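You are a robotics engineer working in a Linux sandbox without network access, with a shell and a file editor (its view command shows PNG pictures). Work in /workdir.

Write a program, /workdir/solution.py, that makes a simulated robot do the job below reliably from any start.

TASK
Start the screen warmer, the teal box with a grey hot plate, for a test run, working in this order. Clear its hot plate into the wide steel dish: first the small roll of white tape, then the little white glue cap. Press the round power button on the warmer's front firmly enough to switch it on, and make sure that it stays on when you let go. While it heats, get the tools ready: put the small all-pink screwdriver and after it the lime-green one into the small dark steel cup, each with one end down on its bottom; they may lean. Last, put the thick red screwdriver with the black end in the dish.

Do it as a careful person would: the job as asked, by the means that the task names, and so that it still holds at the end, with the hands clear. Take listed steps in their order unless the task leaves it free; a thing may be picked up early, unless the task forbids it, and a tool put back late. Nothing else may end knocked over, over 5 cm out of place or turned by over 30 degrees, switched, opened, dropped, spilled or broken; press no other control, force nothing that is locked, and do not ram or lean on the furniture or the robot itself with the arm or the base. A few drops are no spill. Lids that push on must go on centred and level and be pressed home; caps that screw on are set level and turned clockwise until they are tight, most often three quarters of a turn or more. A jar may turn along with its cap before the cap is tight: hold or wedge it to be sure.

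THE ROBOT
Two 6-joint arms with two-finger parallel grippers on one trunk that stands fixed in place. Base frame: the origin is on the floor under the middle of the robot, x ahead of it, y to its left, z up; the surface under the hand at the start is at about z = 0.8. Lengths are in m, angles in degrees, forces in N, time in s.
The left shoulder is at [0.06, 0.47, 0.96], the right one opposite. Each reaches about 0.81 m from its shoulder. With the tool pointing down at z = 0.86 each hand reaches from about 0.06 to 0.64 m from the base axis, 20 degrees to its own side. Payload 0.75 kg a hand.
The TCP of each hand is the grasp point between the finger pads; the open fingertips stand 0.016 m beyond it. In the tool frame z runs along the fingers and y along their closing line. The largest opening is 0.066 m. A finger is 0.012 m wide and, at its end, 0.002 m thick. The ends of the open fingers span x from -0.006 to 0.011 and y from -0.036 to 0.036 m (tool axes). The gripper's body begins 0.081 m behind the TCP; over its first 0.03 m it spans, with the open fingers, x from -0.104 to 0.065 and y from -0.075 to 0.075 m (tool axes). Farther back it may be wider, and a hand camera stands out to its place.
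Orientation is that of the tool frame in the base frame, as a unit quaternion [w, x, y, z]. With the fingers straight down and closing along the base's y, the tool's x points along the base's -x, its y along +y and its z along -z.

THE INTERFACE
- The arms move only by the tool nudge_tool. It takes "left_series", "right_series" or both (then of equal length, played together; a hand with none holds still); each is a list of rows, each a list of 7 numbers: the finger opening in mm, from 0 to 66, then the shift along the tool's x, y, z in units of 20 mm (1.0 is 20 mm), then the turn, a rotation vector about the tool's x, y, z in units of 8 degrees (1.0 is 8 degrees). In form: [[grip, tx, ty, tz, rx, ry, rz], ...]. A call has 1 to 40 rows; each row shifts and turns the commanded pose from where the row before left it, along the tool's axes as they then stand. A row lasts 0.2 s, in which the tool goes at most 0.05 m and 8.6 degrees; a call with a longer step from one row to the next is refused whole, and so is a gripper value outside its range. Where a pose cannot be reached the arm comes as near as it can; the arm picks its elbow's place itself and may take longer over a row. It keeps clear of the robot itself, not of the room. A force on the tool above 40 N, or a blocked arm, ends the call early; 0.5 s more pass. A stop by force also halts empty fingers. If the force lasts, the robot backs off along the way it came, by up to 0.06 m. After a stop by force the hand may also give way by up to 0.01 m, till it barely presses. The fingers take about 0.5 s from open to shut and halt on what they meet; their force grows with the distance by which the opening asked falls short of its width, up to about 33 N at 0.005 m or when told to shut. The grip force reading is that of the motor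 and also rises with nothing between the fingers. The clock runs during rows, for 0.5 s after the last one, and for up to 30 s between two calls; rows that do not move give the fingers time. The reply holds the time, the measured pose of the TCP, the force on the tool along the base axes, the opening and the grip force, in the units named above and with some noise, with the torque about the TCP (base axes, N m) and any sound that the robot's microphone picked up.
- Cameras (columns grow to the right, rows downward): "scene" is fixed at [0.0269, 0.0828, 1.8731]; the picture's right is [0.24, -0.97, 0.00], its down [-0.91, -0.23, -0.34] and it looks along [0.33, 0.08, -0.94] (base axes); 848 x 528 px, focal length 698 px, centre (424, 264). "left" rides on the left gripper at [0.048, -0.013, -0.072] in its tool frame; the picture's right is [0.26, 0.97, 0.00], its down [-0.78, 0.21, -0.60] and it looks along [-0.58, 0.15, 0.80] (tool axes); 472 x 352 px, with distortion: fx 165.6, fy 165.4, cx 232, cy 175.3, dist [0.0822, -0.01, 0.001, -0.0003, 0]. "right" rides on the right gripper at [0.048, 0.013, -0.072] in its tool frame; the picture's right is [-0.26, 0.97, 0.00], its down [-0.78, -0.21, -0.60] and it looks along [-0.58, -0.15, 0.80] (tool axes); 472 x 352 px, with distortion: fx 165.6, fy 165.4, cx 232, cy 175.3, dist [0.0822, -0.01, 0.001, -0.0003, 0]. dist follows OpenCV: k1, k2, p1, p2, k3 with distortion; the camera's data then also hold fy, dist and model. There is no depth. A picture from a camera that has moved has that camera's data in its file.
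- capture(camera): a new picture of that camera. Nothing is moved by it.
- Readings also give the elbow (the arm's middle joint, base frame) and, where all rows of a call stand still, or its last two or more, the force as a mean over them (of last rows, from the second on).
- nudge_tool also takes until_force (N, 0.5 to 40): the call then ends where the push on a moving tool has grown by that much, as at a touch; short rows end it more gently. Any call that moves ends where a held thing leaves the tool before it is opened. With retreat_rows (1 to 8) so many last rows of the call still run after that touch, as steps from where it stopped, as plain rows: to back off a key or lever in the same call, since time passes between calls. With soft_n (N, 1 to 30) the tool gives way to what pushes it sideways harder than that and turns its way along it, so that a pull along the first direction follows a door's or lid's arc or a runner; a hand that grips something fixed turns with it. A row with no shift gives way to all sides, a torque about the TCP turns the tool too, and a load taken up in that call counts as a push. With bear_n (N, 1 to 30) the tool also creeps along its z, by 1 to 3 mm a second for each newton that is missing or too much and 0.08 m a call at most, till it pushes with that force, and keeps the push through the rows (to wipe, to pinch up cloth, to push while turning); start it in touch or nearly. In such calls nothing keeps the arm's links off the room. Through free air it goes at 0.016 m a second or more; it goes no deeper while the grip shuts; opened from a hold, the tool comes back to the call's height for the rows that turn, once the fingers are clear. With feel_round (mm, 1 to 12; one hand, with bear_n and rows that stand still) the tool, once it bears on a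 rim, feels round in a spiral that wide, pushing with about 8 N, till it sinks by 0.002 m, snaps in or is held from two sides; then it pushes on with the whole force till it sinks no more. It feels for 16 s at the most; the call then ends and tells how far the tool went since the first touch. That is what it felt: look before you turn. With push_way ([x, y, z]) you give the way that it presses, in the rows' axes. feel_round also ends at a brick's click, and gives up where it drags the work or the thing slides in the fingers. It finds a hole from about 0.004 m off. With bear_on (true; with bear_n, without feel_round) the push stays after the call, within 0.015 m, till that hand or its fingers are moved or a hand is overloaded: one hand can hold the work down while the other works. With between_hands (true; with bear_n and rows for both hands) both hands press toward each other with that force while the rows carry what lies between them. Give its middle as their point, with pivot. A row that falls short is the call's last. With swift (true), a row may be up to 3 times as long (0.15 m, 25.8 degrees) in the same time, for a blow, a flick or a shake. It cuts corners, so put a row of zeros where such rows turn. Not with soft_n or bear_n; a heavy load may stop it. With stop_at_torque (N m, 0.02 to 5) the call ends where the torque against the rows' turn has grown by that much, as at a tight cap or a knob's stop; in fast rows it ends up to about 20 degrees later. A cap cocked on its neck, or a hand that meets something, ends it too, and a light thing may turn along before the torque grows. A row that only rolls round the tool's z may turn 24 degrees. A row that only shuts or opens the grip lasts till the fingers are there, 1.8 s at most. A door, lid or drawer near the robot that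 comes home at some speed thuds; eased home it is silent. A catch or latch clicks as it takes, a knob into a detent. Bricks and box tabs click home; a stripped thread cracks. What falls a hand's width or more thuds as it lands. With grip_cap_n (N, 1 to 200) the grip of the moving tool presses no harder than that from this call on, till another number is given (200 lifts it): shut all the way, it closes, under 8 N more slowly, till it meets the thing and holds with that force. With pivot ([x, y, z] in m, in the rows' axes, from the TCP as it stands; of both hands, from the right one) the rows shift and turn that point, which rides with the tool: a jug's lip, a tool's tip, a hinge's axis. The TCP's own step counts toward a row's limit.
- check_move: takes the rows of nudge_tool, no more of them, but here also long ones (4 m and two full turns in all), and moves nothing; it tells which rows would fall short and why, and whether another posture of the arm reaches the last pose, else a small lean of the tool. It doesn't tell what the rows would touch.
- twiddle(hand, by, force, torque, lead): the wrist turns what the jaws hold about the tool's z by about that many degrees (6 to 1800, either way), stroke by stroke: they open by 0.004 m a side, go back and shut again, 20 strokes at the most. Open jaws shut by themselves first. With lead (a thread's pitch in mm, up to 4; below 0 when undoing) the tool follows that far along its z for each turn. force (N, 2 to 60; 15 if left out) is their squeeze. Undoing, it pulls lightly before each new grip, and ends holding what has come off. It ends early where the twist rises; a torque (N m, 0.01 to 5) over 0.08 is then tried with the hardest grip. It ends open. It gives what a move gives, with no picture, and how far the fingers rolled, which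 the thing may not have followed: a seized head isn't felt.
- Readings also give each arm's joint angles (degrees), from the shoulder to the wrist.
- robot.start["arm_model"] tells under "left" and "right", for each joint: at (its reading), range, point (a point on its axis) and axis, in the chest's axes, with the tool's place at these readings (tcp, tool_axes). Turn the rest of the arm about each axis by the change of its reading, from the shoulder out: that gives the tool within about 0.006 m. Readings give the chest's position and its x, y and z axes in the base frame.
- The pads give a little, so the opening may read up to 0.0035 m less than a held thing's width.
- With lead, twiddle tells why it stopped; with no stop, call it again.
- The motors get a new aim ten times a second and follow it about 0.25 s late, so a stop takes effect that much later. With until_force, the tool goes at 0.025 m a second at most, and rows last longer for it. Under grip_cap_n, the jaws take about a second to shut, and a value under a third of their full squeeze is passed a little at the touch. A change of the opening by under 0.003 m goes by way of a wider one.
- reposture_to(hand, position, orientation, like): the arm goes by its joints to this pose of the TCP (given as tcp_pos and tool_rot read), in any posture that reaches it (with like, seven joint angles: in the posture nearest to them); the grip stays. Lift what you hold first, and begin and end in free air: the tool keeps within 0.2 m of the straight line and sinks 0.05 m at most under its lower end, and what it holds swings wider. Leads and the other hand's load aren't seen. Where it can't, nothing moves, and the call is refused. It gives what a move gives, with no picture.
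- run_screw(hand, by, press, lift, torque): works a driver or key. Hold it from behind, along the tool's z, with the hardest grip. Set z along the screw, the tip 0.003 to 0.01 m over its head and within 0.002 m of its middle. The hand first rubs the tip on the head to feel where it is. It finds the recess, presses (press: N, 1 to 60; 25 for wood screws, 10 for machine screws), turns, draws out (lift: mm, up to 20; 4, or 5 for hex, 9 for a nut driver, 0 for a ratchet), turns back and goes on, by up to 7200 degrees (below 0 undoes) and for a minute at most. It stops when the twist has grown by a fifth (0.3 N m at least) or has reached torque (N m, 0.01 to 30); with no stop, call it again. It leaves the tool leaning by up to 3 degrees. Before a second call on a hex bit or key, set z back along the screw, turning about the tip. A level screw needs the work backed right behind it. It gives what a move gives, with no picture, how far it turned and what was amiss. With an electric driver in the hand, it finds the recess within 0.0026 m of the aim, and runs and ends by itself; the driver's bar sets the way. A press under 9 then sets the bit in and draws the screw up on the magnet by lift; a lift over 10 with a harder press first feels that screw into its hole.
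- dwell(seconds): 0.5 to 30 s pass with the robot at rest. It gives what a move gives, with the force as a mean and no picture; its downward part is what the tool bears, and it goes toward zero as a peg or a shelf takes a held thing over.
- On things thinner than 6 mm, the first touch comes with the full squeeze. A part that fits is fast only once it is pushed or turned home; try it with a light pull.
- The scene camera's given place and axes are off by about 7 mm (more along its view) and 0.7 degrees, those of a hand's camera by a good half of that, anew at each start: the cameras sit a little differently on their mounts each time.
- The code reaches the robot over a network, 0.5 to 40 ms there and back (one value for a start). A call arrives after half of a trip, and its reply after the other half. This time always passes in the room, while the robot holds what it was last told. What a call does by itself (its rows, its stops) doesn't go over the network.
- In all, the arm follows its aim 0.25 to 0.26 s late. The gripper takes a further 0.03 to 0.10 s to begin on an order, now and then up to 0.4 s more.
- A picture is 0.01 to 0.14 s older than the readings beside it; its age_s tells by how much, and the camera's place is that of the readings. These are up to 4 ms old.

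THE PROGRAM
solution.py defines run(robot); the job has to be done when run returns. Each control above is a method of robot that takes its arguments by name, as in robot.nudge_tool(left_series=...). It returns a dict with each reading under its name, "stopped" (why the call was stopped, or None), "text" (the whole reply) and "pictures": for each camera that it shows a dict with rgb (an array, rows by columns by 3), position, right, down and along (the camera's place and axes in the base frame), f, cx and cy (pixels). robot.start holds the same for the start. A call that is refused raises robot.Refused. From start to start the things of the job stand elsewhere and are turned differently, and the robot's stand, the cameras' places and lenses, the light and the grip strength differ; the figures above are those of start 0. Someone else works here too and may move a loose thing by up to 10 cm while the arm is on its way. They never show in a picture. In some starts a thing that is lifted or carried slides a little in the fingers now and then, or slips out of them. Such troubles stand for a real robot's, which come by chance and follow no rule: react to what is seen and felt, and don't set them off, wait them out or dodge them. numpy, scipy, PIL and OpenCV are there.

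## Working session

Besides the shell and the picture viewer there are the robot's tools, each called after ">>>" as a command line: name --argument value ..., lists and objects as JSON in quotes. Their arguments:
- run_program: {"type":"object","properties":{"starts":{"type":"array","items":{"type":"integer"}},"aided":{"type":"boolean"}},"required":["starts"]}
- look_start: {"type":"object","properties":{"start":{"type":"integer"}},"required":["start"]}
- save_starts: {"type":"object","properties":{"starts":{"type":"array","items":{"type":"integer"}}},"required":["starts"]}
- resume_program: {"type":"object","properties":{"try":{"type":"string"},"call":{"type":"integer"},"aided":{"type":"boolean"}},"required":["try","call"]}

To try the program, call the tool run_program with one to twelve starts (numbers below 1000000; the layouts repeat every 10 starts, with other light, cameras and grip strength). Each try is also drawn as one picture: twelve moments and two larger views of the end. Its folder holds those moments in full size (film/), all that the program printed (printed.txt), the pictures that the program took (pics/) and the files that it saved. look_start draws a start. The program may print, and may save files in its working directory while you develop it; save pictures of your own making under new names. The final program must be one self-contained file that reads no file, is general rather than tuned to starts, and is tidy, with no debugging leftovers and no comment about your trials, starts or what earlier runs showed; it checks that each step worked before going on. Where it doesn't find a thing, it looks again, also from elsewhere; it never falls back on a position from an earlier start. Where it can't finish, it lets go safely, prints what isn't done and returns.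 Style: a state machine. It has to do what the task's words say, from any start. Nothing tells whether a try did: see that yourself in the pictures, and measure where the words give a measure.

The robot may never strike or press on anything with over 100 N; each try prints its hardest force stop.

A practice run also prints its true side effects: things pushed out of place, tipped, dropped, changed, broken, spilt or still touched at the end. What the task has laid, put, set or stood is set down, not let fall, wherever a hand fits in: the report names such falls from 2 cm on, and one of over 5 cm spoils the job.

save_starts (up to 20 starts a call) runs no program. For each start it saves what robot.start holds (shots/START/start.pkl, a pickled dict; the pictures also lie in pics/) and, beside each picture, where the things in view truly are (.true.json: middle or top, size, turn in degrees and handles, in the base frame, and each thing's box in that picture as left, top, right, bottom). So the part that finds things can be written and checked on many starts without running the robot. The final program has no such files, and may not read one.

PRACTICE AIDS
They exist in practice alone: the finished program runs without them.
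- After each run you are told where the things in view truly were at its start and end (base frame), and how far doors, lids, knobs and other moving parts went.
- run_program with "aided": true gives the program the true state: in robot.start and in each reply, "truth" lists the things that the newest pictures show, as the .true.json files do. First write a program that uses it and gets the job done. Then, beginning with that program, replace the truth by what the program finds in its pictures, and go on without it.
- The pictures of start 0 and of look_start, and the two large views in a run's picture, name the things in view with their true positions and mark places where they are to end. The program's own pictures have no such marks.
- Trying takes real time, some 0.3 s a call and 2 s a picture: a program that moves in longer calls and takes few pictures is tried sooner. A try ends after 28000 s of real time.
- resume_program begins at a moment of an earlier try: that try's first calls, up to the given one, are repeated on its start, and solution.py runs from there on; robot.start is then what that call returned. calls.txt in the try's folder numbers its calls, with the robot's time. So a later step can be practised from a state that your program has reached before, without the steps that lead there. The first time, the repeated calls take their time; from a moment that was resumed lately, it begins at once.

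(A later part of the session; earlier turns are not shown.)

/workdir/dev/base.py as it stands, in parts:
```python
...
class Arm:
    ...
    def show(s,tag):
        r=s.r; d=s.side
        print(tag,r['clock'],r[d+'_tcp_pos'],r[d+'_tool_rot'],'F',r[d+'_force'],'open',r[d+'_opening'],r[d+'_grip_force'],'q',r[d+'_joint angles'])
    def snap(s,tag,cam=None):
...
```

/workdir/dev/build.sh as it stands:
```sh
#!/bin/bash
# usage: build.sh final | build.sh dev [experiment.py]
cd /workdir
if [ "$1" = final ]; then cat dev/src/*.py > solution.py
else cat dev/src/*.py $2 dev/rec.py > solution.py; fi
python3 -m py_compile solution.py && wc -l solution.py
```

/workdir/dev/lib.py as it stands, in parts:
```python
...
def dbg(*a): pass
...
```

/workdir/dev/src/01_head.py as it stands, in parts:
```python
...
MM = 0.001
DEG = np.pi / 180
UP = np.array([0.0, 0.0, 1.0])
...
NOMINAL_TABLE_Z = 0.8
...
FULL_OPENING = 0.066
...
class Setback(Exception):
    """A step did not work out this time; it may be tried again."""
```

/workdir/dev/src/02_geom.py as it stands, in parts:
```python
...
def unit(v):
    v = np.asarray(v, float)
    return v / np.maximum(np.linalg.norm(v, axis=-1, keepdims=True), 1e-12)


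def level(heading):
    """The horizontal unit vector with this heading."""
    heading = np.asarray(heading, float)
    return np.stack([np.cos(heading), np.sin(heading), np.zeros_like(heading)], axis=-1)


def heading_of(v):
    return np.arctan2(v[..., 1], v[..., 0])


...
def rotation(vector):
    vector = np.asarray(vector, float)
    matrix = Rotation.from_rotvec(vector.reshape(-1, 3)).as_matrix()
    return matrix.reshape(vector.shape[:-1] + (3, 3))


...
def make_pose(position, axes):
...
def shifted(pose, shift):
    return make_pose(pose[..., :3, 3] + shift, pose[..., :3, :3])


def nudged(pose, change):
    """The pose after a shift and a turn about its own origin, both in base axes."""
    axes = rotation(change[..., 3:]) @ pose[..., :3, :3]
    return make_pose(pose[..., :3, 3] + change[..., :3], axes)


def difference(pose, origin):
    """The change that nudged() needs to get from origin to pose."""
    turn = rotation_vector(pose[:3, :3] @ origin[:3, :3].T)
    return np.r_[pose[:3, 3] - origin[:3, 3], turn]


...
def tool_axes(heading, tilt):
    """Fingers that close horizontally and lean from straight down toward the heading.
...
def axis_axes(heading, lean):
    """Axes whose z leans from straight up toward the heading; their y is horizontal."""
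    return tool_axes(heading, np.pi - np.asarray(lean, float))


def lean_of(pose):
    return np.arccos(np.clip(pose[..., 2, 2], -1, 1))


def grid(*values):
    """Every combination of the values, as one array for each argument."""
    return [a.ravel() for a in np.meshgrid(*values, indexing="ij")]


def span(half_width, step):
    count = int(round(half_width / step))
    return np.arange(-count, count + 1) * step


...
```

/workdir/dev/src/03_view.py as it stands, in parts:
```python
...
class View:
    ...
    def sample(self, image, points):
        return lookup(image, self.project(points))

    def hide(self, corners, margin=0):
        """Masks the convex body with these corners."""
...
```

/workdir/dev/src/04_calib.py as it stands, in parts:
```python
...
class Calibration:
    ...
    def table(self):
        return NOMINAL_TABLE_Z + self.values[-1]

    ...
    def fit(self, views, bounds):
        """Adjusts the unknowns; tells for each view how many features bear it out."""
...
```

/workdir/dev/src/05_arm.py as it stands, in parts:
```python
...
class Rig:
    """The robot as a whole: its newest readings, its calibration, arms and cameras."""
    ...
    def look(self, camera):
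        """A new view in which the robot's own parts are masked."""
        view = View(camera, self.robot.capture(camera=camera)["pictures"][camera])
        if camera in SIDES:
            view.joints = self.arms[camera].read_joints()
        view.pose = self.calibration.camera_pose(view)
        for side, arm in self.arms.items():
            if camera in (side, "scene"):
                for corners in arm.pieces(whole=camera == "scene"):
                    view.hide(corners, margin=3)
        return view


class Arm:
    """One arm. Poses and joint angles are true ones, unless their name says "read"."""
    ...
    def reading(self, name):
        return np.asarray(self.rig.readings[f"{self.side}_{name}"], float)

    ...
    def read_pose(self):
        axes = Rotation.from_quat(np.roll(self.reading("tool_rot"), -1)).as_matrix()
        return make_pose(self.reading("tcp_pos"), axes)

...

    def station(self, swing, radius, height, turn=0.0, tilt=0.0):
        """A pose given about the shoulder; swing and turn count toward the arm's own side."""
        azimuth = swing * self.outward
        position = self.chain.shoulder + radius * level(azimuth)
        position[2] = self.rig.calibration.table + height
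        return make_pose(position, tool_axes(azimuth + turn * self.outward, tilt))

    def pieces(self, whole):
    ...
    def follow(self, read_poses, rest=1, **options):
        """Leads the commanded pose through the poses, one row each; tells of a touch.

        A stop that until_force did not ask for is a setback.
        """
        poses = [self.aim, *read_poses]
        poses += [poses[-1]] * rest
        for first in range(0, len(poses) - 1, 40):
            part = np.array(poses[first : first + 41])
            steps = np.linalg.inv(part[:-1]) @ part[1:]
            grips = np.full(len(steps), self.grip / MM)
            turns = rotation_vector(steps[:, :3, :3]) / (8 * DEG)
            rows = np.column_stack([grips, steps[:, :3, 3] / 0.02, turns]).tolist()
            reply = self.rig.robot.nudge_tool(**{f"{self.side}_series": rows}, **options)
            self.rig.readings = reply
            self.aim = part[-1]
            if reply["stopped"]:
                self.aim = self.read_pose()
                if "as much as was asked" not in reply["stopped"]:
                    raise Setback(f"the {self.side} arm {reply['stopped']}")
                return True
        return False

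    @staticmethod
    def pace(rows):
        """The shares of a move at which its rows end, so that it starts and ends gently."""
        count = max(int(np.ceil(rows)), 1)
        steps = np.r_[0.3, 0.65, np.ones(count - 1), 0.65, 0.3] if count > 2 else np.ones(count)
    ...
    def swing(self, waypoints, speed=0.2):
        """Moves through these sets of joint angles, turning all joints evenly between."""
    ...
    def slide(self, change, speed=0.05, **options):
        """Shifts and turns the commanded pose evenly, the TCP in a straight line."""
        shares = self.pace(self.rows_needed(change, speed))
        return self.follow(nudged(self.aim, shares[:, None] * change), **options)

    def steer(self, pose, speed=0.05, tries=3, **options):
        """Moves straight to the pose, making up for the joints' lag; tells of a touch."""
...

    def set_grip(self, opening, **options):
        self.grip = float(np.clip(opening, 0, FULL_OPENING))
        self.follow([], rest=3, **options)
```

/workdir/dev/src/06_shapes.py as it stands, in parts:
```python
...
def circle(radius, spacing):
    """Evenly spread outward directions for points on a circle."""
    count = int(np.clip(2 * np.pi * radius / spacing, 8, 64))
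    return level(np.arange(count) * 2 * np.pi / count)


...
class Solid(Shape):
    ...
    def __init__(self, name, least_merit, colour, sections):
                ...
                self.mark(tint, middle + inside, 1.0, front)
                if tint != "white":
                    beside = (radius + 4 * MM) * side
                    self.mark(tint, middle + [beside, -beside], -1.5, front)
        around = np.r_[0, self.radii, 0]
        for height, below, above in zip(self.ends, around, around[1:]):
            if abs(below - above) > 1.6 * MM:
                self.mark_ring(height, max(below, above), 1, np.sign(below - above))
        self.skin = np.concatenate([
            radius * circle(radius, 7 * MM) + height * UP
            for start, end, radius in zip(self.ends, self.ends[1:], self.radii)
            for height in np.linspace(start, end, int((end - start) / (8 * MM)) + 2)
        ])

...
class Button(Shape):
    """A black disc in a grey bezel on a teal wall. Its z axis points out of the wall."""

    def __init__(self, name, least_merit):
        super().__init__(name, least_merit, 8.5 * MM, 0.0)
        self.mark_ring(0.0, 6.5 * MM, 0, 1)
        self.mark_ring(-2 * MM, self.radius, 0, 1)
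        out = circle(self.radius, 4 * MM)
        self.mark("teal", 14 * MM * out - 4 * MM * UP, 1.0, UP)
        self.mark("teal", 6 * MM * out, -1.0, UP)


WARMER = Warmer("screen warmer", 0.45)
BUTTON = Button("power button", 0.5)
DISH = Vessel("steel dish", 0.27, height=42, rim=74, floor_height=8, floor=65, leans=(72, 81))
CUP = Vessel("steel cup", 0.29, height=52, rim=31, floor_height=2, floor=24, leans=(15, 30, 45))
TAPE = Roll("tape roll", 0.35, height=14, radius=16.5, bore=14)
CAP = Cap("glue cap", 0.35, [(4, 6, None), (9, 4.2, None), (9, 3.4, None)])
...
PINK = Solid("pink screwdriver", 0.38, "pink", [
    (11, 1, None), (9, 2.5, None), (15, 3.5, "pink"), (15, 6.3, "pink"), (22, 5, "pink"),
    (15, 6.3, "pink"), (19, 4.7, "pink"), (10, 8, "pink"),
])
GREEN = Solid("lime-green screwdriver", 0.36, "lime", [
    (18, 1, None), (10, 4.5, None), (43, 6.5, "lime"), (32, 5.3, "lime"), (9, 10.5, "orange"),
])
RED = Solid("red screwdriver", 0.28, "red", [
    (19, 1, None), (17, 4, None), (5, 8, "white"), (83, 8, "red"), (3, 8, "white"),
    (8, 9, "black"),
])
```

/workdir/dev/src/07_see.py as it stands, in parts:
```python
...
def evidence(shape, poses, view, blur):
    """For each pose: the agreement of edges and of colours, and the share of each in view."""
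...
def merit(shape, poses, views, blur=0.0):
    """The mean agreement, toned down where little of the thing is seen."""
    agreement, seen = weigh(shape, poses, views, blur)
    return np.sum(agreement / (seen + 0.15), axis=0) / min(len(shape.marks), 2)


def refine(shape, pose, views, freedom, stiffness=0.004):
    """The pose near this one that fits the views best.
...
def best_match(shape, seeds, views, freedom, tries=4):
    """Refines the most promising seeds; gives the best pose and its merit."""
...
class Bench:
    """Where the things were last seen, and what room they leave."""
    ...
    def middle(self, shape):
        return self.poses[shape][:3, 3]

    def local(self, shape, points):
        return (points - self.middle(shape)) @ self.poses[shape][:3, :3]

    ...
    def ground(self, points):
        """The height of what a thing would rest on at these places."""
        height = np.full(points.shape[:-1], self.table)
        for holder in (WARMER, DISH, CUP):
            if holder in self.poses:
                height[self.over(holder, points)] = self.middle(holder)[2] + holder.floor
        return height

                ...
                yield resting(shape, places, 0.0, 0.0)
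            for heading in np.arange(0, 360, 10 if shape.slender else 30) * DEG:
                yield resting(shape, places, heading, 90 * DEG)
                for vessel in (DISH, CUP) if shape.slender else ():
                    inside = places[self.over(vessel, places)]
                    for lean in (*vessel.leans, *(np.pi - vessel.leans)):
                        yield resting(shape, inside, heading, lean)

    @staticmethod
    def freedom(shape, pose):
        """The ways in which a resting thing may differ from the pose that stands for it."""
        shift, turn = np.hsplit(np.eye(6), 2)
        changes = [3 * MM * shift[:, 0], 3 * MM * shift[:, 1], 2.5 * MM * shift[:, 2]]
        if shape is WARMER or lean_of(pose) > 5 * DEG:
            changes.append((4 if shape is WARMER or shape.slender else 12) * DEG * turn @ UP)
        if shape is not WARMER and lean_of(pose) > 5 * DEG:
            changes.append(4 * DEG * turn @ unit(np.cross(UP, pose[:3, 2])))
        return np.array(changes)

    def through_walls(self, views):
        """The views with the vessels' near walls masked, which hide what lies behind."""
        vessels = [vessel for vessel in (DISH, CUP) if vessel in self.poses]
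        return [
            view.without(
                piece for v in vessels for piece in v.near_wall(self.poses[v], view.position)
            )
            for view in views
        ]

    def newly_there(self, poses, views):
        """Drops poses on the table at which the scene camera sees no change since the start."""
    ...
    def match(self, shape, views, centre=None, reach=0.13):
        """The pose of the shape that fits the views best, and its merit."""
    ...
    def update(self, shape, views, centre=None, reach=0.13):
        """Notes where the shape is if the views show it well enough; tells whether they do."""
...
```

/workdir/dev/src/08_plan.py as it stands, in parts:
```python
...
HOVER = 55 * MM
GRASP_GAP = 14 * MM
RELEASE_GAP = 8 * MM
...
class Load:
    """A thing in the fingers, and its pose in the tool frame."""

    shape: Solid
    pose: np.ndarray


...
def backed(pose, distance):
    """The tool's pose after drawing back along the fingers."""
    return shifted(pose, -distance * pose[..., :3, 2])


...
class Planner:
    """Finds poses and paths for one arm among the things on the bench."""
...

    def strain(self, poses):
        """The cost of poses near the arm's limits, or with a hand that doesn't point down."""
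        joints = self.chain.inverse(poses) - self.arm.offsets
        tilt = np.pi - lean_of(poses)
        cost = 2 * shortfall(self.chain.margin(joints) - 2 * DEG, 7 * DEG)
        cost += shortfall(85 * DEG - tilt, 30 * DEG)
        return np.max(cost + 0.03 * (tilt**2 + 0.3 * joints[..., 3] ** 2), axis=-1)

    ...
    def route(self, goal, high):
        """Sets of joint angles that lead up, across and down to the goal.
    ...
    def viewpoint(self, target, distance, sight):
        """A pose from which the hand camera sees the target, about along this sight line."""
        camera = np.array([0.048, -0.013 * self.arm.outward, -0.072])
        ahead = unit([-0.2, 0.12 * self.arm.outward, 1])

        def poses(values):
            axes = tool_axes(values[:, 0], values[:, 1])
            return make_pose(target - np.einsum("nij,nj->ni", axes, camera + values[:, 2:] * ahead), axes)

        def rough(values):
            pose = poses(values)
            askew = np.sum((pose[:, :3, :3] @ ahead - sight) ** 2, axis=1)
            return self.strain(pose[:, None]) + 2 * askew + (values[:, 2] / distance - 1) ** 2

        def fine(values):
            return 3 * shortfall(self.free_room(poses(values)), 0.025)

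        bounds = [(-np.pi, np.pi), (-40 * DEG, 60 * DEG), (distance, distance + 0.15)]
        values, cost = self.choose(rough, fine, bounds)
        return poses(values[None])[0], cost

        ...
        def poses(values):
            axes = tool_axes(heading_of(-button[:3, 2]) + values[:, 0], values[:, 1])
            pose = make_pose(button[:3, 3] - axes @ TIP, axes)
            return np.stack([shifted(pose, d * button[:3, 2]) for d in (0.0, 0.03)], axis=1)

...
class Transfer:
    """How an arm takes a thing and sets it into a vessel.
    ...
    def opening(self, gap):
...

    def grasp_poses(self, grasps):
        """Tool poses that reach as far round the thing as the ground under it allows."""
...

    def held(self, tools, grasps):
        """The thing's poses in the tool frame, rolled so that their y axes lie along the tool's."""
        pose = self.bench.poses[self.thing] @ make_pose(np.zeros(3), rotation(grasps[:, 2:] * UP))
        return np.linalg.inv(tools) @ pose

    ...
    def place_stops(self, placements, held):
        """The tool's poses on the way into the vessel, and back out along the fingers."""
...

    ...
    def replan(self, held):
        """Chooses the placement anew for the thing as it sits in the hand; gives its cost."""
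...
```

View /workdir/view/a.png

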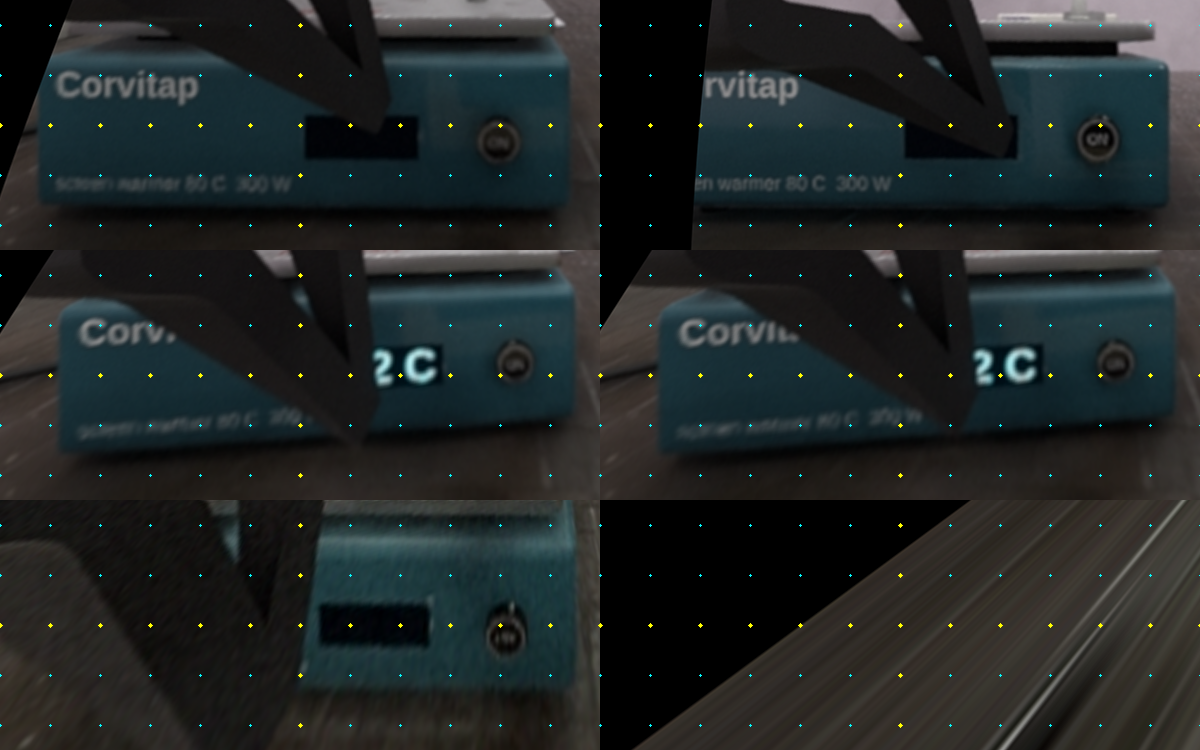

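```bash
cd /workdir && python3 - <<'EOF'
p='dev/src/05_arm.py'; s=open(p).read()
s=s.replace('''            self.aim = part[-1]
            if reply["stopped"]:
                self.aim = self.read_pose()
                if "as much as was asked" not in reply["stopped"]:
                    raise Setback(f"the {self.side} arm {reply['stopped']}")
                return True
        return False
''','''            self.aim = part[-1]
            if reply["stopped"]:
                self.aim = self.read_pose()
                if "as much as was asked" not in reply["stopped"]:
                    raise Setback(f"the {self.side} arm {reply['stopped']}")
                # After a touch, the commanded pose lies on its line, level with the tool.
                way = difference(part[-1], part[0])
                got = difference(self.aim, part[0])[:3] @ way[:3] / (way[:3] @ way[:3] + 1e-12)
                self.aim = nudged(part[0], got * np.r_[way[:3], (0 < got < 1) * way[3:]])
                return True
        return False
''')
s=s.replace('''    def set_grip(self, opening, **options):''','''    def feel_to(self, pose):
        """Moves gently to the pose unless something bars the way; gives the distance left.

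        Friction in the joints feels like a touch, too, but lets the tool go on afterwards.
        """
        left = np.inf
        for _ in range(5):
            touched = self.steer(pose, speed=0.02, tries=2, until_force=4)
            before, left = left, np.linalg.norm(difference(pose, self.pose)[:3])
            dbg('feel', touched, difference(pose, self.pose)[:3] / MM, self.reading('force'))
            if not touched or left < 2.5 * MM or left > before - 1 * MM:
                break
        return left

    def set_grip(self, opening, **options):''')
s=s.replace('''    def station(self, swing, radius, height, turn=0.0, tilt=0.0):
        """A pose given about the shoulder; swing and turn count toward the arm's own side."""
        azimuth = swing * self.outward
        position = self.chain.shoulder + radius * level(azimuth)
        position[2] = self.rig.calibration.table + height
        return make_pose(position, tool_axes(azimuth + turn * self.outward, tilt))
''','''    def station(self, swing, radius, height, turn, tilt):
        """A pose given about the shoulder, with its angles in degrees.

        Swing and turn count toward the arm's own side, the height from the table.
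        """
        azimuth = swing * self.outward * DEG
        position = self.chain.shoulder + radius * level(azimuth)
        position[2] = NOMINAL_TABLE_Z + height
        return make_pose(position, tool_axes(azimuth + turn * self.outward * DEG, tilt * DEG))
''')
s=s.replace('''        """A new view in which the robot's own parts are masked."""''','''        """A new view in which the robot's own parts are masked."""''')
open(p,'w').write(s)

p='dev/src/07_see.py'; s=open(p).read()
a=s.index('    @staticmethod\n    def freedom'); b=s.index('    def through_walls')
s=s[:a]+'''    @staticmethod
    def freedom(shape, pose, flat=False):
        """The ways in which a resting thing may differ from the pose that stands for it."""
        shift, turn = np.eye(6)[:3], np.eye(6)[3:]
        leaning = lean_of(pose) > 5 * DEG
        changes = [3 * MM * shift[0], 3 * MM * shift[1]]
        if leaning or shape is WARMER:
            changes.append((4 if shape is WARMER or shape.slender else 12) * DEG * turn[2])
        if not flat:
            changes.append(2.5 * MM * shift[2])
        if leaning and not flat:
            changes.append(4 * DEG * unit(np.cross(UP, pose[:3, 2])) @ turn)
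        return np.array(changes)

'''+s[b:]
s+='''
    def follow(self, shape, views):
        """Brings the shape's place up to date; tells whether the views show it still there."""
        if isinstance(shape, Solid):
            views = self.through_walls(views)
        pose = self.poses[shape]
        pose, quality = refine(shape, pose, views, self.freedom(shape, pose, flat=True))
        dbg('follow', shape.name, round(quality, 2), (pose - self.poses[shape])[:3, 3] / MM, [v.index for v in views])
        _STASH.append((shape.name, pose, quality, [v.index for v in views]))
        if quality >= shape.least_merit:
            self.poses[shape] = pose
        return quality >= shape.least_merit

    def gone(self, shape, views):
        """Tells whether the views have the shape's place in plain sight, without the shape."""
        pose = self.poses[shape][None]
        in_sight = [v for v in views if evidence(shape, pose, v, 0)[1, 0, 0] > 0.6]
        return bool(in_sight) and not self.follow(shape, in_sight)

    def rests_in(self, thing, vessel):
        """Tells whether the thing is within the vessel, with its lowest part on the bottom."""
        skin = self.local(vessel, carry(self.poses[thing], thing.skin))
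        lowest = skin[np.argmin(skin[:, 2])]
        return (
            np.hypot(*lowest[:2]) < vessel.radius
            and np.hypot(*self.local(vessel, self.middle(thing))[:2]) < vessel.radius + 10 * MM
            and lowest[2] < vessel.floor + 10 * MM
        )

    def match_button(self, views):
        """The button's pose on the warmer's front, and its merit."""
        warmer = self.poses[WARMER]
        places = np.column_stack(grid(
            WARMER.BODY[0] + Button.STANDOFF, span(0.1, 2 * MM), span(0.026, 2 * MM)
        ))
        seeds = warmer @ make_pose(places, axis_axes(0.0, 90 * DEG))
        freedom = np.hstack([seeds[0, :3, :3].T, np.zeros((3, 3))]) * [[2 * MM], [2 * MM], [MM]]
        return best_match(BUTTON, seeds, views, lambda seed: freedom)


def display_lit(button, view):
    """Tells whether bright digits show in the display that lies beside the button."""
    points = carry(button, Button.DISPLAY)
    seen = view.sample(view.clear, points) > 0.9
    if seen.mean() < 0.6:
        raise Setback("the warmer's display is hidden")
    brightness = view.sample(view.rgb, points)[seen].max(axis=1).astype(float)
    dbg('display', np.percentile(brightness, [10, 50, 90, 95]), view.index)
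    dark, bright = np.percentile(brightness, (10, 90))
    return bright > dark + 70
'''
open(p,'w').write(s)

p='dev/src/06_shapes.py'; s=open(p).read()
s=s.replace('''    """A black disc in a grey bezel on a teal wall. Its z axis points out of the wall."""
''','''    """A black disc in a grey bezel on a teal wall.

    Its z axis points out of the wall and its x axis down; the display lies to its left.
    """

    STANDOFF = 5 * MM
    DISPLAY = np.column_stack(grid(np.arange(-7, 4), np.arange(-73, -36), -5)) * MM
''')
open(p,'w').write(s)

p='dev/src/08_plan.py'; s=open(p).read()
s=s.replace('''        ahead = unit([-0.2, 0.12 * self.arm.outward, 1])
''','''        # The line of sight passes the fingertips, and stays beside what they hold.
        ahead = unit([-0.2, (-0.3 if self.arm.load else 0.12) * self.arm.outward, 1])
''')
s=s.replace('''            return make_pose(target - np.einsum("nij,nj->ni", axes, camera + values[:, 2:] * ahead), axes)
''','''            offset = np.einsum("nij,nj->ni", axes, camera + values[:, 2:] * ahead)
            return make_pose(target - offset, axes)
''')
s=s.replace('''    def held(self, tools, grasps):''','''    def grasp_pose(self):
        return self.grasp_poses(self.grasp[None])[0][0]

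    def held(self, tools, grasps):''')
s=s.rstrip('\n')+'\n\n\n'
open(p,'w').write(s)
EOF
python3 - <<'EOF'
exec(open('/workdir/dev/lib.py').read())
print(axis_axes(np.pi,90*DEG), rotation(np.pi*UP)@axis_axes(0.,90*DEG))
EOF
cat > dev/src/09_scout.py <<'EOF'
# ---------------------------------------------------------------------------- scouting

# Stations, as in Arm.station. The tour shows the bench with the wrist in many postures.
PARKING = (65, 0.24, 0.28, 0, 0)
TOUR = (
    (25, 0.30, 0.28, 0, 0),
    (15, 0.38, 0.24, -50, 10),
    (-10, 0.30, 0.32, 45, -10),
    (-25, 0.42, 0.23, -90, 0),
    (-30, 0.40, 0.23, -150, 0),
    (-40, 0.36, 0.25, 60, 15),
    (-45, 0.52, 0.22, 0, 25),
    (-55, 0.42, 0.23, -45, -15),
)
TEXTURED_AREA = np.array([[0.2, -0.8], [1.1, 1.0]])


class Scout:
    """Leads the hands about the bench and keeps track of the things with the cameras."""

    def __init__(self, rig):
        self.rig = rig
        self.bench = Bench()
        self.planners = {arm: Planner(arm, self.bench) for arm in rig.arms.values()}
        self.arm = rig.arms["right"]

    def move(self, arm, goal):
        far = np.linalg.norm(difference(goal, arm.pose)[:2]) > 0.2
        arm.swing(self.planners[arm].route(goal, high=far and not arm.load))
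        dbg('moved', arm.side, goal[:3, 3], difference(goal, arm.pose) / ([MM] * 3 + [DEG] * 3))

    def park(self, but=None):
        """Takes the arms out of the scene camera's sight and out of each other's way."""
        for arm in sorted(self.planners, key=lambda arm: arm is not self.arm):
            station = arm.station(*PARKING)
            if arm is not but and np.linalg.norm(difference(station, arm.pose)[:3]) > 0.05:
                self.move(arm, station)

    def travel(self, arm, goal):
        """Makes this arm the working one, and takes its hand to the goal."""
        self.park(but=arm)
        self.arm = arm
        self.move(arm, goal)

    def look(self, camera=None):
        """A view, by default from the working hand, with the load masked as well."""
        view, load = self.rig.look(camera or self.arm.side), self.arm.load
        if load:
            view.hide(carry(self.arm.pose @ load.pose, load.shape.hull), margin=4)
        return view

    def overview(self):
        self.park()
        return self.look("scene")

    def tour(self):
        views = []
        for arm in reversed(self.planners):
            for station in TOUR:
                self.travel(arm, arm.station(*station))
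                views.append(self.look())
        return views

    def survey(self):
        """Calibrates the robot and notes where the things are."""
        bench = self.bench
        bench.first_view = self.overview()
        views = [bench.first_view, *self.tour()]
        self.rig.calibration.fit(views, TEXTURED_AREA)
        bench.table = self.rig.calibration.table - 2 * MM
        holders = [WARMER, DISH, CUP]
        for shape in holders + [PINK, GREEN, RED]:
            pose, _ = bench.match(shape, views[:1])
            if pose is None or not bench.update(shape, views, pose[:3, 3], reach=0.01):
                bench.update(shape, views)
        bottoms = [bench.middle(s)[2] - s.length / 2 for s in holders if s in bench.poses]
        bench.table = np.median(bottoms + [bench.table])
        dbg('table', bench.table, self.rig.calibration.table)
        if WARMER in bench.poses:
            plate = bench.middle(WARMER) + WARMER.floor * UP
            views = views[:1] + self.inspect(plate, 0.05)
            for shape in (TAPE, CAP):
                bench.update(shape, views, plate, reach=0.11)

    def go_and_look(self, target, distance, turn, slant):
        """A view of the target from the robot's side, or from so far round and so aslant."""
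        options = []
        for arm in sorted(self.planners, key=lambda arm: arm is not self.arm):
            sight = tool_axes(heading_of(target - arm.chain.shoulder) + turn, slant)[:, 2]
            options.append((*self.planners[arm].viewpoint(target, distance, sight), arm))
            if arm.load or options[-1][1] < 0.8:
                break
        pose, cost, arm = min(options, key=lambda option: option[1])
        dbg('viewpoint', arm.side, round(cost, 2), pose[:3, 3], pose[:3, 2])
        if cost > 4:
            raise Setback("no hand can get near enough to look")
        self.travel(arm, pose)
        return self.look()

    def inspect(self, target, size):
        """Close views of a place from two sides."""
        turns = np.array([-50, 50]) * DEG
        return [self.go_and_look(target, 0.13 + size, turn, 28 * DEG) for turn in turns]

    def leads(self, shape):
        """Places where the shape may be, from ever wider searches."""
        bench = self.bench
        if shape in bench.poses:
            yield bench.middle(shape)
        elif shape in (TAPE, CAP) and WARMER in bench.poses:
            yield bench.middle(WARMER) + WARMER.floor * UP
        views = [self.overview()]
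        for more in (list, self.tour):
            views += more()
            pose, _ = bench.match(shape, views)
            if pose is not None:
                yield pose[:3, 3]

    def find(self, shape):
        """Locates the shape from close by, looking farther afield if need be."""
        for place in self.leads(shape):
            views = self.inspect(place, max(shape.radius, shape.length / 2))
            if self.bench.update(shape, [*views, self.look("scene")], place):
                return
        raise Setback(f"the {shape.name} is not to be seen")

    def refresh(self):
        """Looks from above for things that have left their places."""
        views = [self.look("scene")]
        for shape in (WARMER, DISH, CUP, PINK, GREEN, RED):
            if shape in self.bench.poses:
                noted = self.bench.poses[shape]
                if not self.bench.gone(shape, self.bench.through_walls(views)):
                    self.bench.poses[shape] = noted
                else:
                    self.bench.update(shape, views, noted[:3, 3])

    def find_button(self):
        """The button's pose, and a view of the warmer's front."""
        warmer = self.bench.poses[WARMER]
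        front = carry(warmer, WARMER.BODY[:1, None] * np.eye(3)[:1])[0]
        turn = heading_of(-warmer[:3, 0]) - heading_of(front - self.arm.chain.shoulder)
        views = [self.go_and_look(front, 0.16, turn, 55 * DEG)]
        button, _ = self.bench.match_button(views)
        between = carry(button, Button.DISPLAY.mean(axis=0, keepdims=True) / 2)[0]
        turn = heading_of(-warmer[:3, 0]) - heading_of(between - self.arm.chain.shoulder)
        views.append(self.go_and_look(between, 0.12, turn, 55 * DEG))
        button, quality = self.bench.match_button(views)
        dbg('button', quality, button[:3, 3], [v.index for v in views])
        _STASH.append((BUTTON.name, button, quality, [v.index for v in views]))
        if quality < BUTTON.least_merit:
            raise Setback("the power button is not to be seen")
        return button, views[-1]

    def check_load(self):
        """Makes sure that the hand still has its load, and notes how that has slid."""
        arm, load = self.arm, self.arm.load
        if not arm.holds():
            raise Setback(f"the {load.shape.name} slipped out of the fingers")
        view, tool = self.rig.look(arm.side), arm.pose
        freedom = np.zeros((5, 6))
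        freedom[:3, :3] = tool[:3, :3].T * [[4 * MM], [0.5 * MM], [2.5 * MM]]
        freedom[3:, 3:] = tool[:3, 1:3].T * [[7 * DEG], [1 * DEG]]
        pose, quality = refine(load.shape, tool @ load.pose, [view], freedom)
        dbg('load', load.shape.name, round(quality, 2), arm.opening, difference(np.linalg.inv(tool) @ pose, load.pose) / ([MM] * 3 + [DEG] * 3), view.index)
        _STASH.append((load.shape.name, pose, quality, [view.index]))
        if load.shape.slender and quality >= load.shape.least_merit:
            load.pose = np.linalg.inv(tool) @ pose
        view.hide(carry(tool @ load.pose, load.shape.hull), margin=4)
        return view


EOF
cat > dev/src/10_job.py <<'EOF'
# ----------------------------------------------------------------------------- the job

Errand = collections.namedtuple("Errand", "words thing vessel")
ERRANDS = (
    Errand("put the tape roll in the dish", TAPE, DISH),
    Errand("put the glue cap in the dish", CAP, DISH),
    Errand("switch the warmer on", BUTTON, None),
    Errand("put the pink screwdriver in the cup", PINK, CUP),
    Errand("put the lime-green screwdriver in the cup", GREEN, CUP),
    Errand("put the red screwdriver in the dish", RED, DISH),
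)
MOST_SETBACKS = 6


class State(enum.Enum):
    SURVEY = enum.auto()
    NEXT = enum.auto()
    FIND = enum.auto()
    PICK = enum.auto()
    CARRY = enum.auto()
    PUT = enum.auto()
    CHECK = enum.auto()
    PRESS = enum.auto()
    RECOVER = enum.auto()
    FINISH = enum.auto()
    DONE = enum.auto()


class Job:
    """The state machine. Each state is a method of the same name that gives the next one."""

    def __init__(self, robot):
        self.robot = robot
        self.scout = Scout(Rig(robot))
        self.bench = self.scout.bench
        self.surveyed = False
        self.done = set()
        self.errand = ERRANDS[0]
        self.setbacks = collections.Counter()
        self.transfer = None

    @property
    def arm(self):
        return self.scout.arm

    def run(self):
        state = State.SURVEY
        while state is not State.DONE:
            dbg('=====', state.name, self.errand.thing.name)
            try:
                state = getattr(self, state.name.lower())()
            except (Setback, self.robot.Refused) as trouble:
                print(f"Setback while trying to {self.errand.words}: {trouble}")
                dbg('SETBACK', trouble)
                self.setbacks[self.errand] += 1
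                if self.setbacks[self.errand] > MOST_SETBACKS + 3:
                    break
                state = State.RECOVER
        undone = [errand.words for errand in ERRANDS if errand not in self.done]
        print("Not done: " + "; ".join(undone) if undone else "The job is done.")

    def survey(self):
        self.scout.survey()
        self.surveyed = True
        return State.NEXT

    def next(self):
        undone = [errand for errand in ERRANDS if errand not in self.done]
        if not undone or self.setbacks[undone[0]] >= MOST_SETBACKS:
            return State.FINISH
        if not self.surveyed:
            return State.SURVEY
        self.errand = undone[0]
        self.scout.refresh()
        return State.PRESS if self.errand.thing is BUTTON else State.FIND

    def find(self):
        _, thing, vessel = self.errand
        for shape in {vessel, DISH} - set(self.bench.poses):
            self.scout.find(shape)
        self.scout.find(thing)
        return State.CHECK if self.bench.rests_in(thing, vessel) else State.PICK

    def plan(self):
        """The easiest transfer of the thing that either arm can make."""
        _, thing, vessel = self.errand
        transfers = [
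            Transfer(planner, thing, vessel, flip)
            for planner in self.scout.planners.values() if planner.reaches(thing)
            for flip in (0, 1)
        ]
        costs = [transfer.plan() for transfer in transfers]
        dbg('plans', np.round(costs, 2))
        if min(costs, default=np.inf) > 6:
            raise Setback(f"no hand can take the {thing.name} to the {vessel.name}")
        return transfers[np.argmin(costs)]

    def pick(self):
        thing = self.errand.thing
        transfer = self.transfer = self.plan()
        dbg('grasp', transfer.grasp / (MM, DEG, DEG), 'place', transfer.placement / (MM, MM, DEG, DEG, DEG))
        arm = transfer.planner.arm
        self.scout.travel(arm, backed(transfer.grasp_pose(), HOVER))
        arm.set_grip(transfer.opening(GRASP_GAP))
        for distance in (HOVER, 0.4 * HOVER):
            arm.steer(backed(transfer.grasp_pose(), distance))
            if not self.bench.follow(thing, [self.scout.look()]):
                raise Setback(f"the {thing.name} is no longer where it was")
        arm.steer(backed(transfer.grasp_pose(), 0.4 * HOVER))
        if arm.feel_to(transfer.grasp_pose()) > 5 * MM:
            raise Setback(f"the fingers met something above the {thing.name}")
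        arm.set_grip(0.0, grip_cap_n=25 if thing.slender else 12)
        dbg('gripped', arm.opening, transfer.opening(0), arm.reading('grip_force'))
        if abs(arm.opening + 1.5 * MM - transfer.opening(0)) > 4.5 * MM:
            arm.set_grip(transfer.opening(GRASP_GAP))
            raise Setback(f"the fingers missed the {thing.name}")
        held = transfer.held(arm.pose[None], transfer.grasp[None])[0]
        held[1, 3] = 0
        arm.load = Load(thing, held, arm.pose)
        del self.bench.poses[thing]
        arm.slide(np.r_[0.045 * UP, 0, 0, 0])
        return State.CARRY

    def carry(self):
        scout, vessel = self.scout, self.errand.vessel
        scout.check_load()
        for _ in range(2):
            place = self.bench.middle(vessel)
            view = scout.go_and_look(place, 0.13 + vessel.radius, 0.0, 30 * DEG)
            if not self.bench.follow(vessel, [view]):
                if not self.bench.update(vessel, [view, scout.look("scene")], place):
                    raise Setback(f"the {vessel.name} is no longer where it was")
                continue
            return State.PUT
        raise Setback(f"the {vessel.name} is not seen clearly")

    def put(self):
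        arm, transfer, (_, thing, vessel) = self.arm, self.transfer, self.errand
        for _ in range(2):
            cost = transfer.replan(arm.load.pose)
            dbg('replan', round(cost, 2), transfer.placement / (MM, MM, DEG, DEG, DEG))
            if cost > 6:
                raise Setback(f"there is no room for the {thing.name} in the {vessel.name}")
            stops = transfer.place_stops(transfer.placement[None], arm.load.pose)[0]
            self.scout.travel(arm, stops[3])
            view = self.scout.check_load()
            if self.bench.gone(vessel, [view]):
                raise Setback(f"the {vessel.name} is no longer where it was")
        stops = transfer.place_stops(transfer.placement[None], arm.load.pose)[0]
        arm.steer(stops[3])
        if arm.feel_to(stops[2]) > 5 * MM or arm.feel_to(shifted(stops[0], -MM * UP)) > 10 * MM:
            raise Setback(f"the {thing.name} met something on its way down")
        self.release()
        return State.CHECK

    def release(self):
        """Lets go of the load and draws the fingers back from it."""
        arm, load = self.arm, self.arm.load
        self.bench.poses[load.shape] = arm.pose @ load.pose
        _STASH.append((load.shape.name, arm.pose @ load.pose, -1, []))
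        arm.set_grip(self.transfer.opening(RELEASE_GAP))
        arm.load = None
        arm.slide(difference(backed(arm.pose, 0.05), arm.pose) + np.r_[8 * MM * UP, 0, 0, 0], 0.03)

    def check(self):
        """Looks into the vessel; whatever belongs in it by now has to rest there."""
        bench, vessel = self.bench, self.errand.vessel
        self.done.add(self.errand)
        views = self.scout.inspect(bench.middle(vessel), vessel.radius)
        bench.update(vessel, views, bench.middle(vessel))
        for errand in ERRANDS:
            if errand.vessel is vessel and errand in self.done:
                seen = bench.update(errand.thing, views, bench.middle(vessel), vessel.radius)
                dbg('CHECK', errand.thing.name, seen, bench.rests_in(errand.thing, vessel))
        return State.NEXT

    def press(self):
        if WARMER not in self.bench.poses:
            self.scout.find(WARMER)
        button, view = self.scout.find_button()
        if not display_lit(button, view):
            arm, inward = self.arm, -button[:3, 2]
            viewpoint = arm.pose
            touch, cost = self.scout.planners[arm].press(button)
            dbg('press', cost, touch[:3, 2])
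            self.scout.travel(arm, shifted(touch, -0.03 * inward))
            arm.set_grip(0.0, grip_cap_n=10)
            arm.steer(shifted(touch, -0.02 * inward))
            arm.steer(shifted(touch, -6 * MM * inward), speed=0.02)
            start, pushed = arm.pose, 0.0
            for _ in range(14):
                error = difference(touch, arm.pose)[:3]
                arm.slide(np.r_[(error - inward * (error @ inward)) / 2 + 1.3 * MM * inward, 0, 0, 0])
                pushed += 1.3 * MM
                clicked = "click" in str(self.scout.rig.readings.get("heard", ""))
                yielded = pushed - difference(arm.pose, start)[:3] @ inward
                dbg('push', difference(arm.pose, touch)[:3] / MM, yielded / MM, arm.reading('force'), clicked)
                if clicked or yielded > 4 * MM:
                    break
            arm.slide(np.r_[1 * MM * inward, 0, 0, 0])
            arm.slide(np.r_[-0.035 * inward, 0, 0, 0])
            arm.grip = FULL_OPENING
            self.scout.travel(arm, viewpoint)
            self.scout.rig.readings = self.robot.dwell(seconds=2)
            if not display_lit(button, self.scout.look()):
                raise Setback("the warmer did not stay on")
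        self.done.add(self.errand)
        return State.NEXT

    def recover(self):
        """Gets the hand clear, and takes stock of what it holds."""
        arm = self.arm
        self.scout.rig.readings = self.robot.dwell(seconds=1)
        if arm.load and not arm.holds():
            self.bench.poses[arm.load.shape] = pose = arm.pose @ arm.load.pose
            pose[2, 3] = self.bench.ground(pose[None, :3, 3])[0] + arm.load.shape.radius
            arm.load = None
        arm.slide(np.r_[0.04 * unit(UP if arm.load else UP - arm.pose[:3, 2]), 0, 0, 0])
        if not arm.load:
            return State.NEXT
        if self.setbacks[self.errand] % 2:
            return State.CARRY
        self.scout.travel(arm, shifted(arm.load.taken_at, 0.04 * UP))
        arm.feel_to(arm.load.taken_at)
        self.release()
        return State.NEXT

    def finish(self):
        self.scout.park()
        return State.DONE


def run(robot):
    Job(robot).run()
EOF
python3 - <<'EOF'
p='/workdir/dev/src/08_plan.py'; s=open(p).read()
s=s.replace('''    """A thing in the fingers, and its pose in the tool frame."""

    shape: Solid
    pose: np.ndarray
''','''    """A thing in the fingers, its pose in the tool frame, and the tool's as it was taken."""

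    shape: Solid
    pose: np.ndarray
    taken_at: np.ndarray
''')
s=s.replace('''    def strain(self, poses):''','''    def reaches(self, shape):
        return np.linalg.norm((self.bench.middle(shape) - self.chain.shoulder)[:2]) < 0.76

    def strain(self, poses):''')
open(p,'w').write(s)
p='/workdir/dev/src/05_arm.py'; s=open(p).read()
s=s.replace('''    def station(self''','''    def holds(self):
        return self.opening > 2.5 * MM

    def station(self''')
open(p,'w').write(s)
p='/workdir/dev/src/06_shapes.py'; s=open(p).read()
s=s.replace('''        self.skin = np.concatenate([''','''        self.hull = np.concatenate([self.radius * circle(0, MM) + h * UP for h in self.ends[[0, -1]]])
        self.skin = np.concatenate([''')
open(p,'w').write(s)
EOF
cd /workdir && dev/build.sh dev
```

```text
[[ 0. -0. -1.]
 [-0. -1.  0.]
 [-1.  0. -0.]] [[ 0. -0. -1.]
 [-0. -1.  0.]
 [-1.  0. -0.]]
2025 solution.py
```

```bash
cd /workdir && wc -l dev/src/*.py dev/rec.py
```

```text
   52 dev/src/01_head.py
  174 dev/src/02_geom.py
  121 dev/src/03_view.py
  178 dev/src/04_calib.py
  177 dev/src/05_arm.py
  252 dev/src/06_shapes.py
  299 dev/src/07_see.py
  327 dev/src/08_plan.py
  172 dev/src/09_scout.py
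  234 dev/src/10_job.py
   39 dev/rec.py
 2025 total
```

>>> run_program --starts '[0]' --aided true

```text
start 0: the program ran to its end; ended at 331 s after 169 calls; force stops 0; side effects: none; picture: runs/006_start0/film.png
truly, at the start (base frame, m): tape roll middle [0.425, 0.58, 0.891], turned -90.0 degrees; steel parts dish middle [0.595, -0.019, 0.821], turned -90.0 degrees; glue cap middle [0.355, 0.58, 0.895], turned -90.0 degrees; screen warmer key middle [0.313, 0.57, 0.837], slid to -0.0 (shut 0.0, open 0.002); pink screwdriver middle [0.498, -0.232, 0.806], turned 83.0 degrees; steel rinse cup middle [0.31, 0.096, 0.826], turned -158.0 degrees; green screwdriver middle [0.383, 0.239, 0.807], turned -144.0 degrees; red screwdriver middle [0.499, 0.164, 0.808], turned -104.0 degrees; screen film middle [0.344, -0.078, 0.811], turned -172.0 degrees; opened phone middle [0.344, -0.075, 0.807], turned 8.0 degrees; green swivel cap middle [0.335, 0.204, 0.81], turned to 0.0 degrees (shut 0.0, open 360.0); red swivel cap middle [0.43, 0.18, 0.809], turned to -0.0 degrees (shut 0.0, open 360.0); speaker mesh middle [0.323, -0.188, 0.803], turned -142.0 degrees; phone back cover middle [0.48, -0.077, 0.808], turned 94.0 degrees; silicone repair mat middle [0.378, -0.163, 0.802], turned -90.0 degrees; screen warmer middle [0.39, 0.65, 0.842], turned -90.0 degrees
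truly, at the end (base frame, m): tape roll middle [0.425, 0.58, 0.891], turned -90.0 degrees; steel parts dish middle [0.595, -0.019, 0.821], turned -90.0 degrees; glue cap middle [0.355, 0.58, 0.895], turned -90.0 degrees; screen warmer key middle [0.313, 0.57, 0.837], slid to -0.0 (shut 0.0, open 0.002); pink screwdriver middle [0.498, -0.232, 0.806], turned 83.0 degrees; steel rinse cup middle [0.31, 0.096, 0.826], turned -158.0 degrees; green screwdriver middle [0.383, 0.239, 0.807], turned -144.0 degrees; red screwdriver middle [0.499, 0.164, 0.808], turned -104.0 degrees; screen warmer middle [0.39, 0.65, 0.842], turned -90.0 degrees; alcohol bottle middle [0.36, -0.494, 0.893], turned -152.0 degrees; main board middle [0.35, -0.83, 0.801], turned -78.0 degrees; screen warmer cord middle [0.366, 0.913, 0.81]; pliers middle [0.35, -0.958, 0.808], turned -10.0 degrees; red lead middle [0.476, -0.598, 0.805]; black wrapper middle [0.437, -0.499, 0.8], its own corners [[0.399, -0.48, 0.8], [0.409, -0.534, 0.8], [0.476, -0.518, 0.8], [0.465, -0.465, 0.801]], 100% lying open
truly, parts that move: screen warmer key slides from 0 (shut) to 2 (open) mm: -0 at the start, -0 to -0 on the way, -0 at the end; green swivel cap turns from 0 (shut) to 360 (open) degrees: 0 at the start, 0 to 0 on the way, 0 at the end; red swivel cap turns from 0 (shut) to 360 (open) degrees: -0 at the start, -0 to -0 on the way, -0 at the end; gold swivel cap turns from 0 (shut) to 360 (open) degrees: 0.1 at the start, 0.1 to 0.1 on the way, 0.1 at the end; broad tweezer leg turns from 0 (shut) to 4 (open) degrees: -0 at the start, -0 to -0 on the way, -0 at the end; fine tweezer leg turns from 0 (shut) to 6 (open) degrees: -0 at the start, -0 to -0 on the way, -0 at the end; pink swivel cap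 turns from 0 (shut) to 360 (open) degrees: -0 at the start, -0 to -0 on the way, -0 at the end; battery starter key slides from 0 (shut) to 2 (open) mm: -0 at the start, -0 to -0 on the way, -0 at the end
Setback while trying to put the tape roll in the dish: the fingers met something above the tape roll
Setback while trying to put the tape roll in the dish: the fingers met something above the tape roll
Setback while trying to put the tape roll in the dish: the fingers met something above the tape roll
Setback while trying to put the tape roll in the dish: the fingers met something above the tape roll
Setback while trying to put the tape roll in the dish: the fingers met something above the tape roll
Setback while trying to put the tape roll in the dish: the fingers met something above the tape roll
Not done: put the tape roll in the dish; put the glue cap in the dish; switch the warmer on; put the pink screwdriver in the cup; put the lime-green screwdriver in the cup; put the red screwdriver in the dish
```

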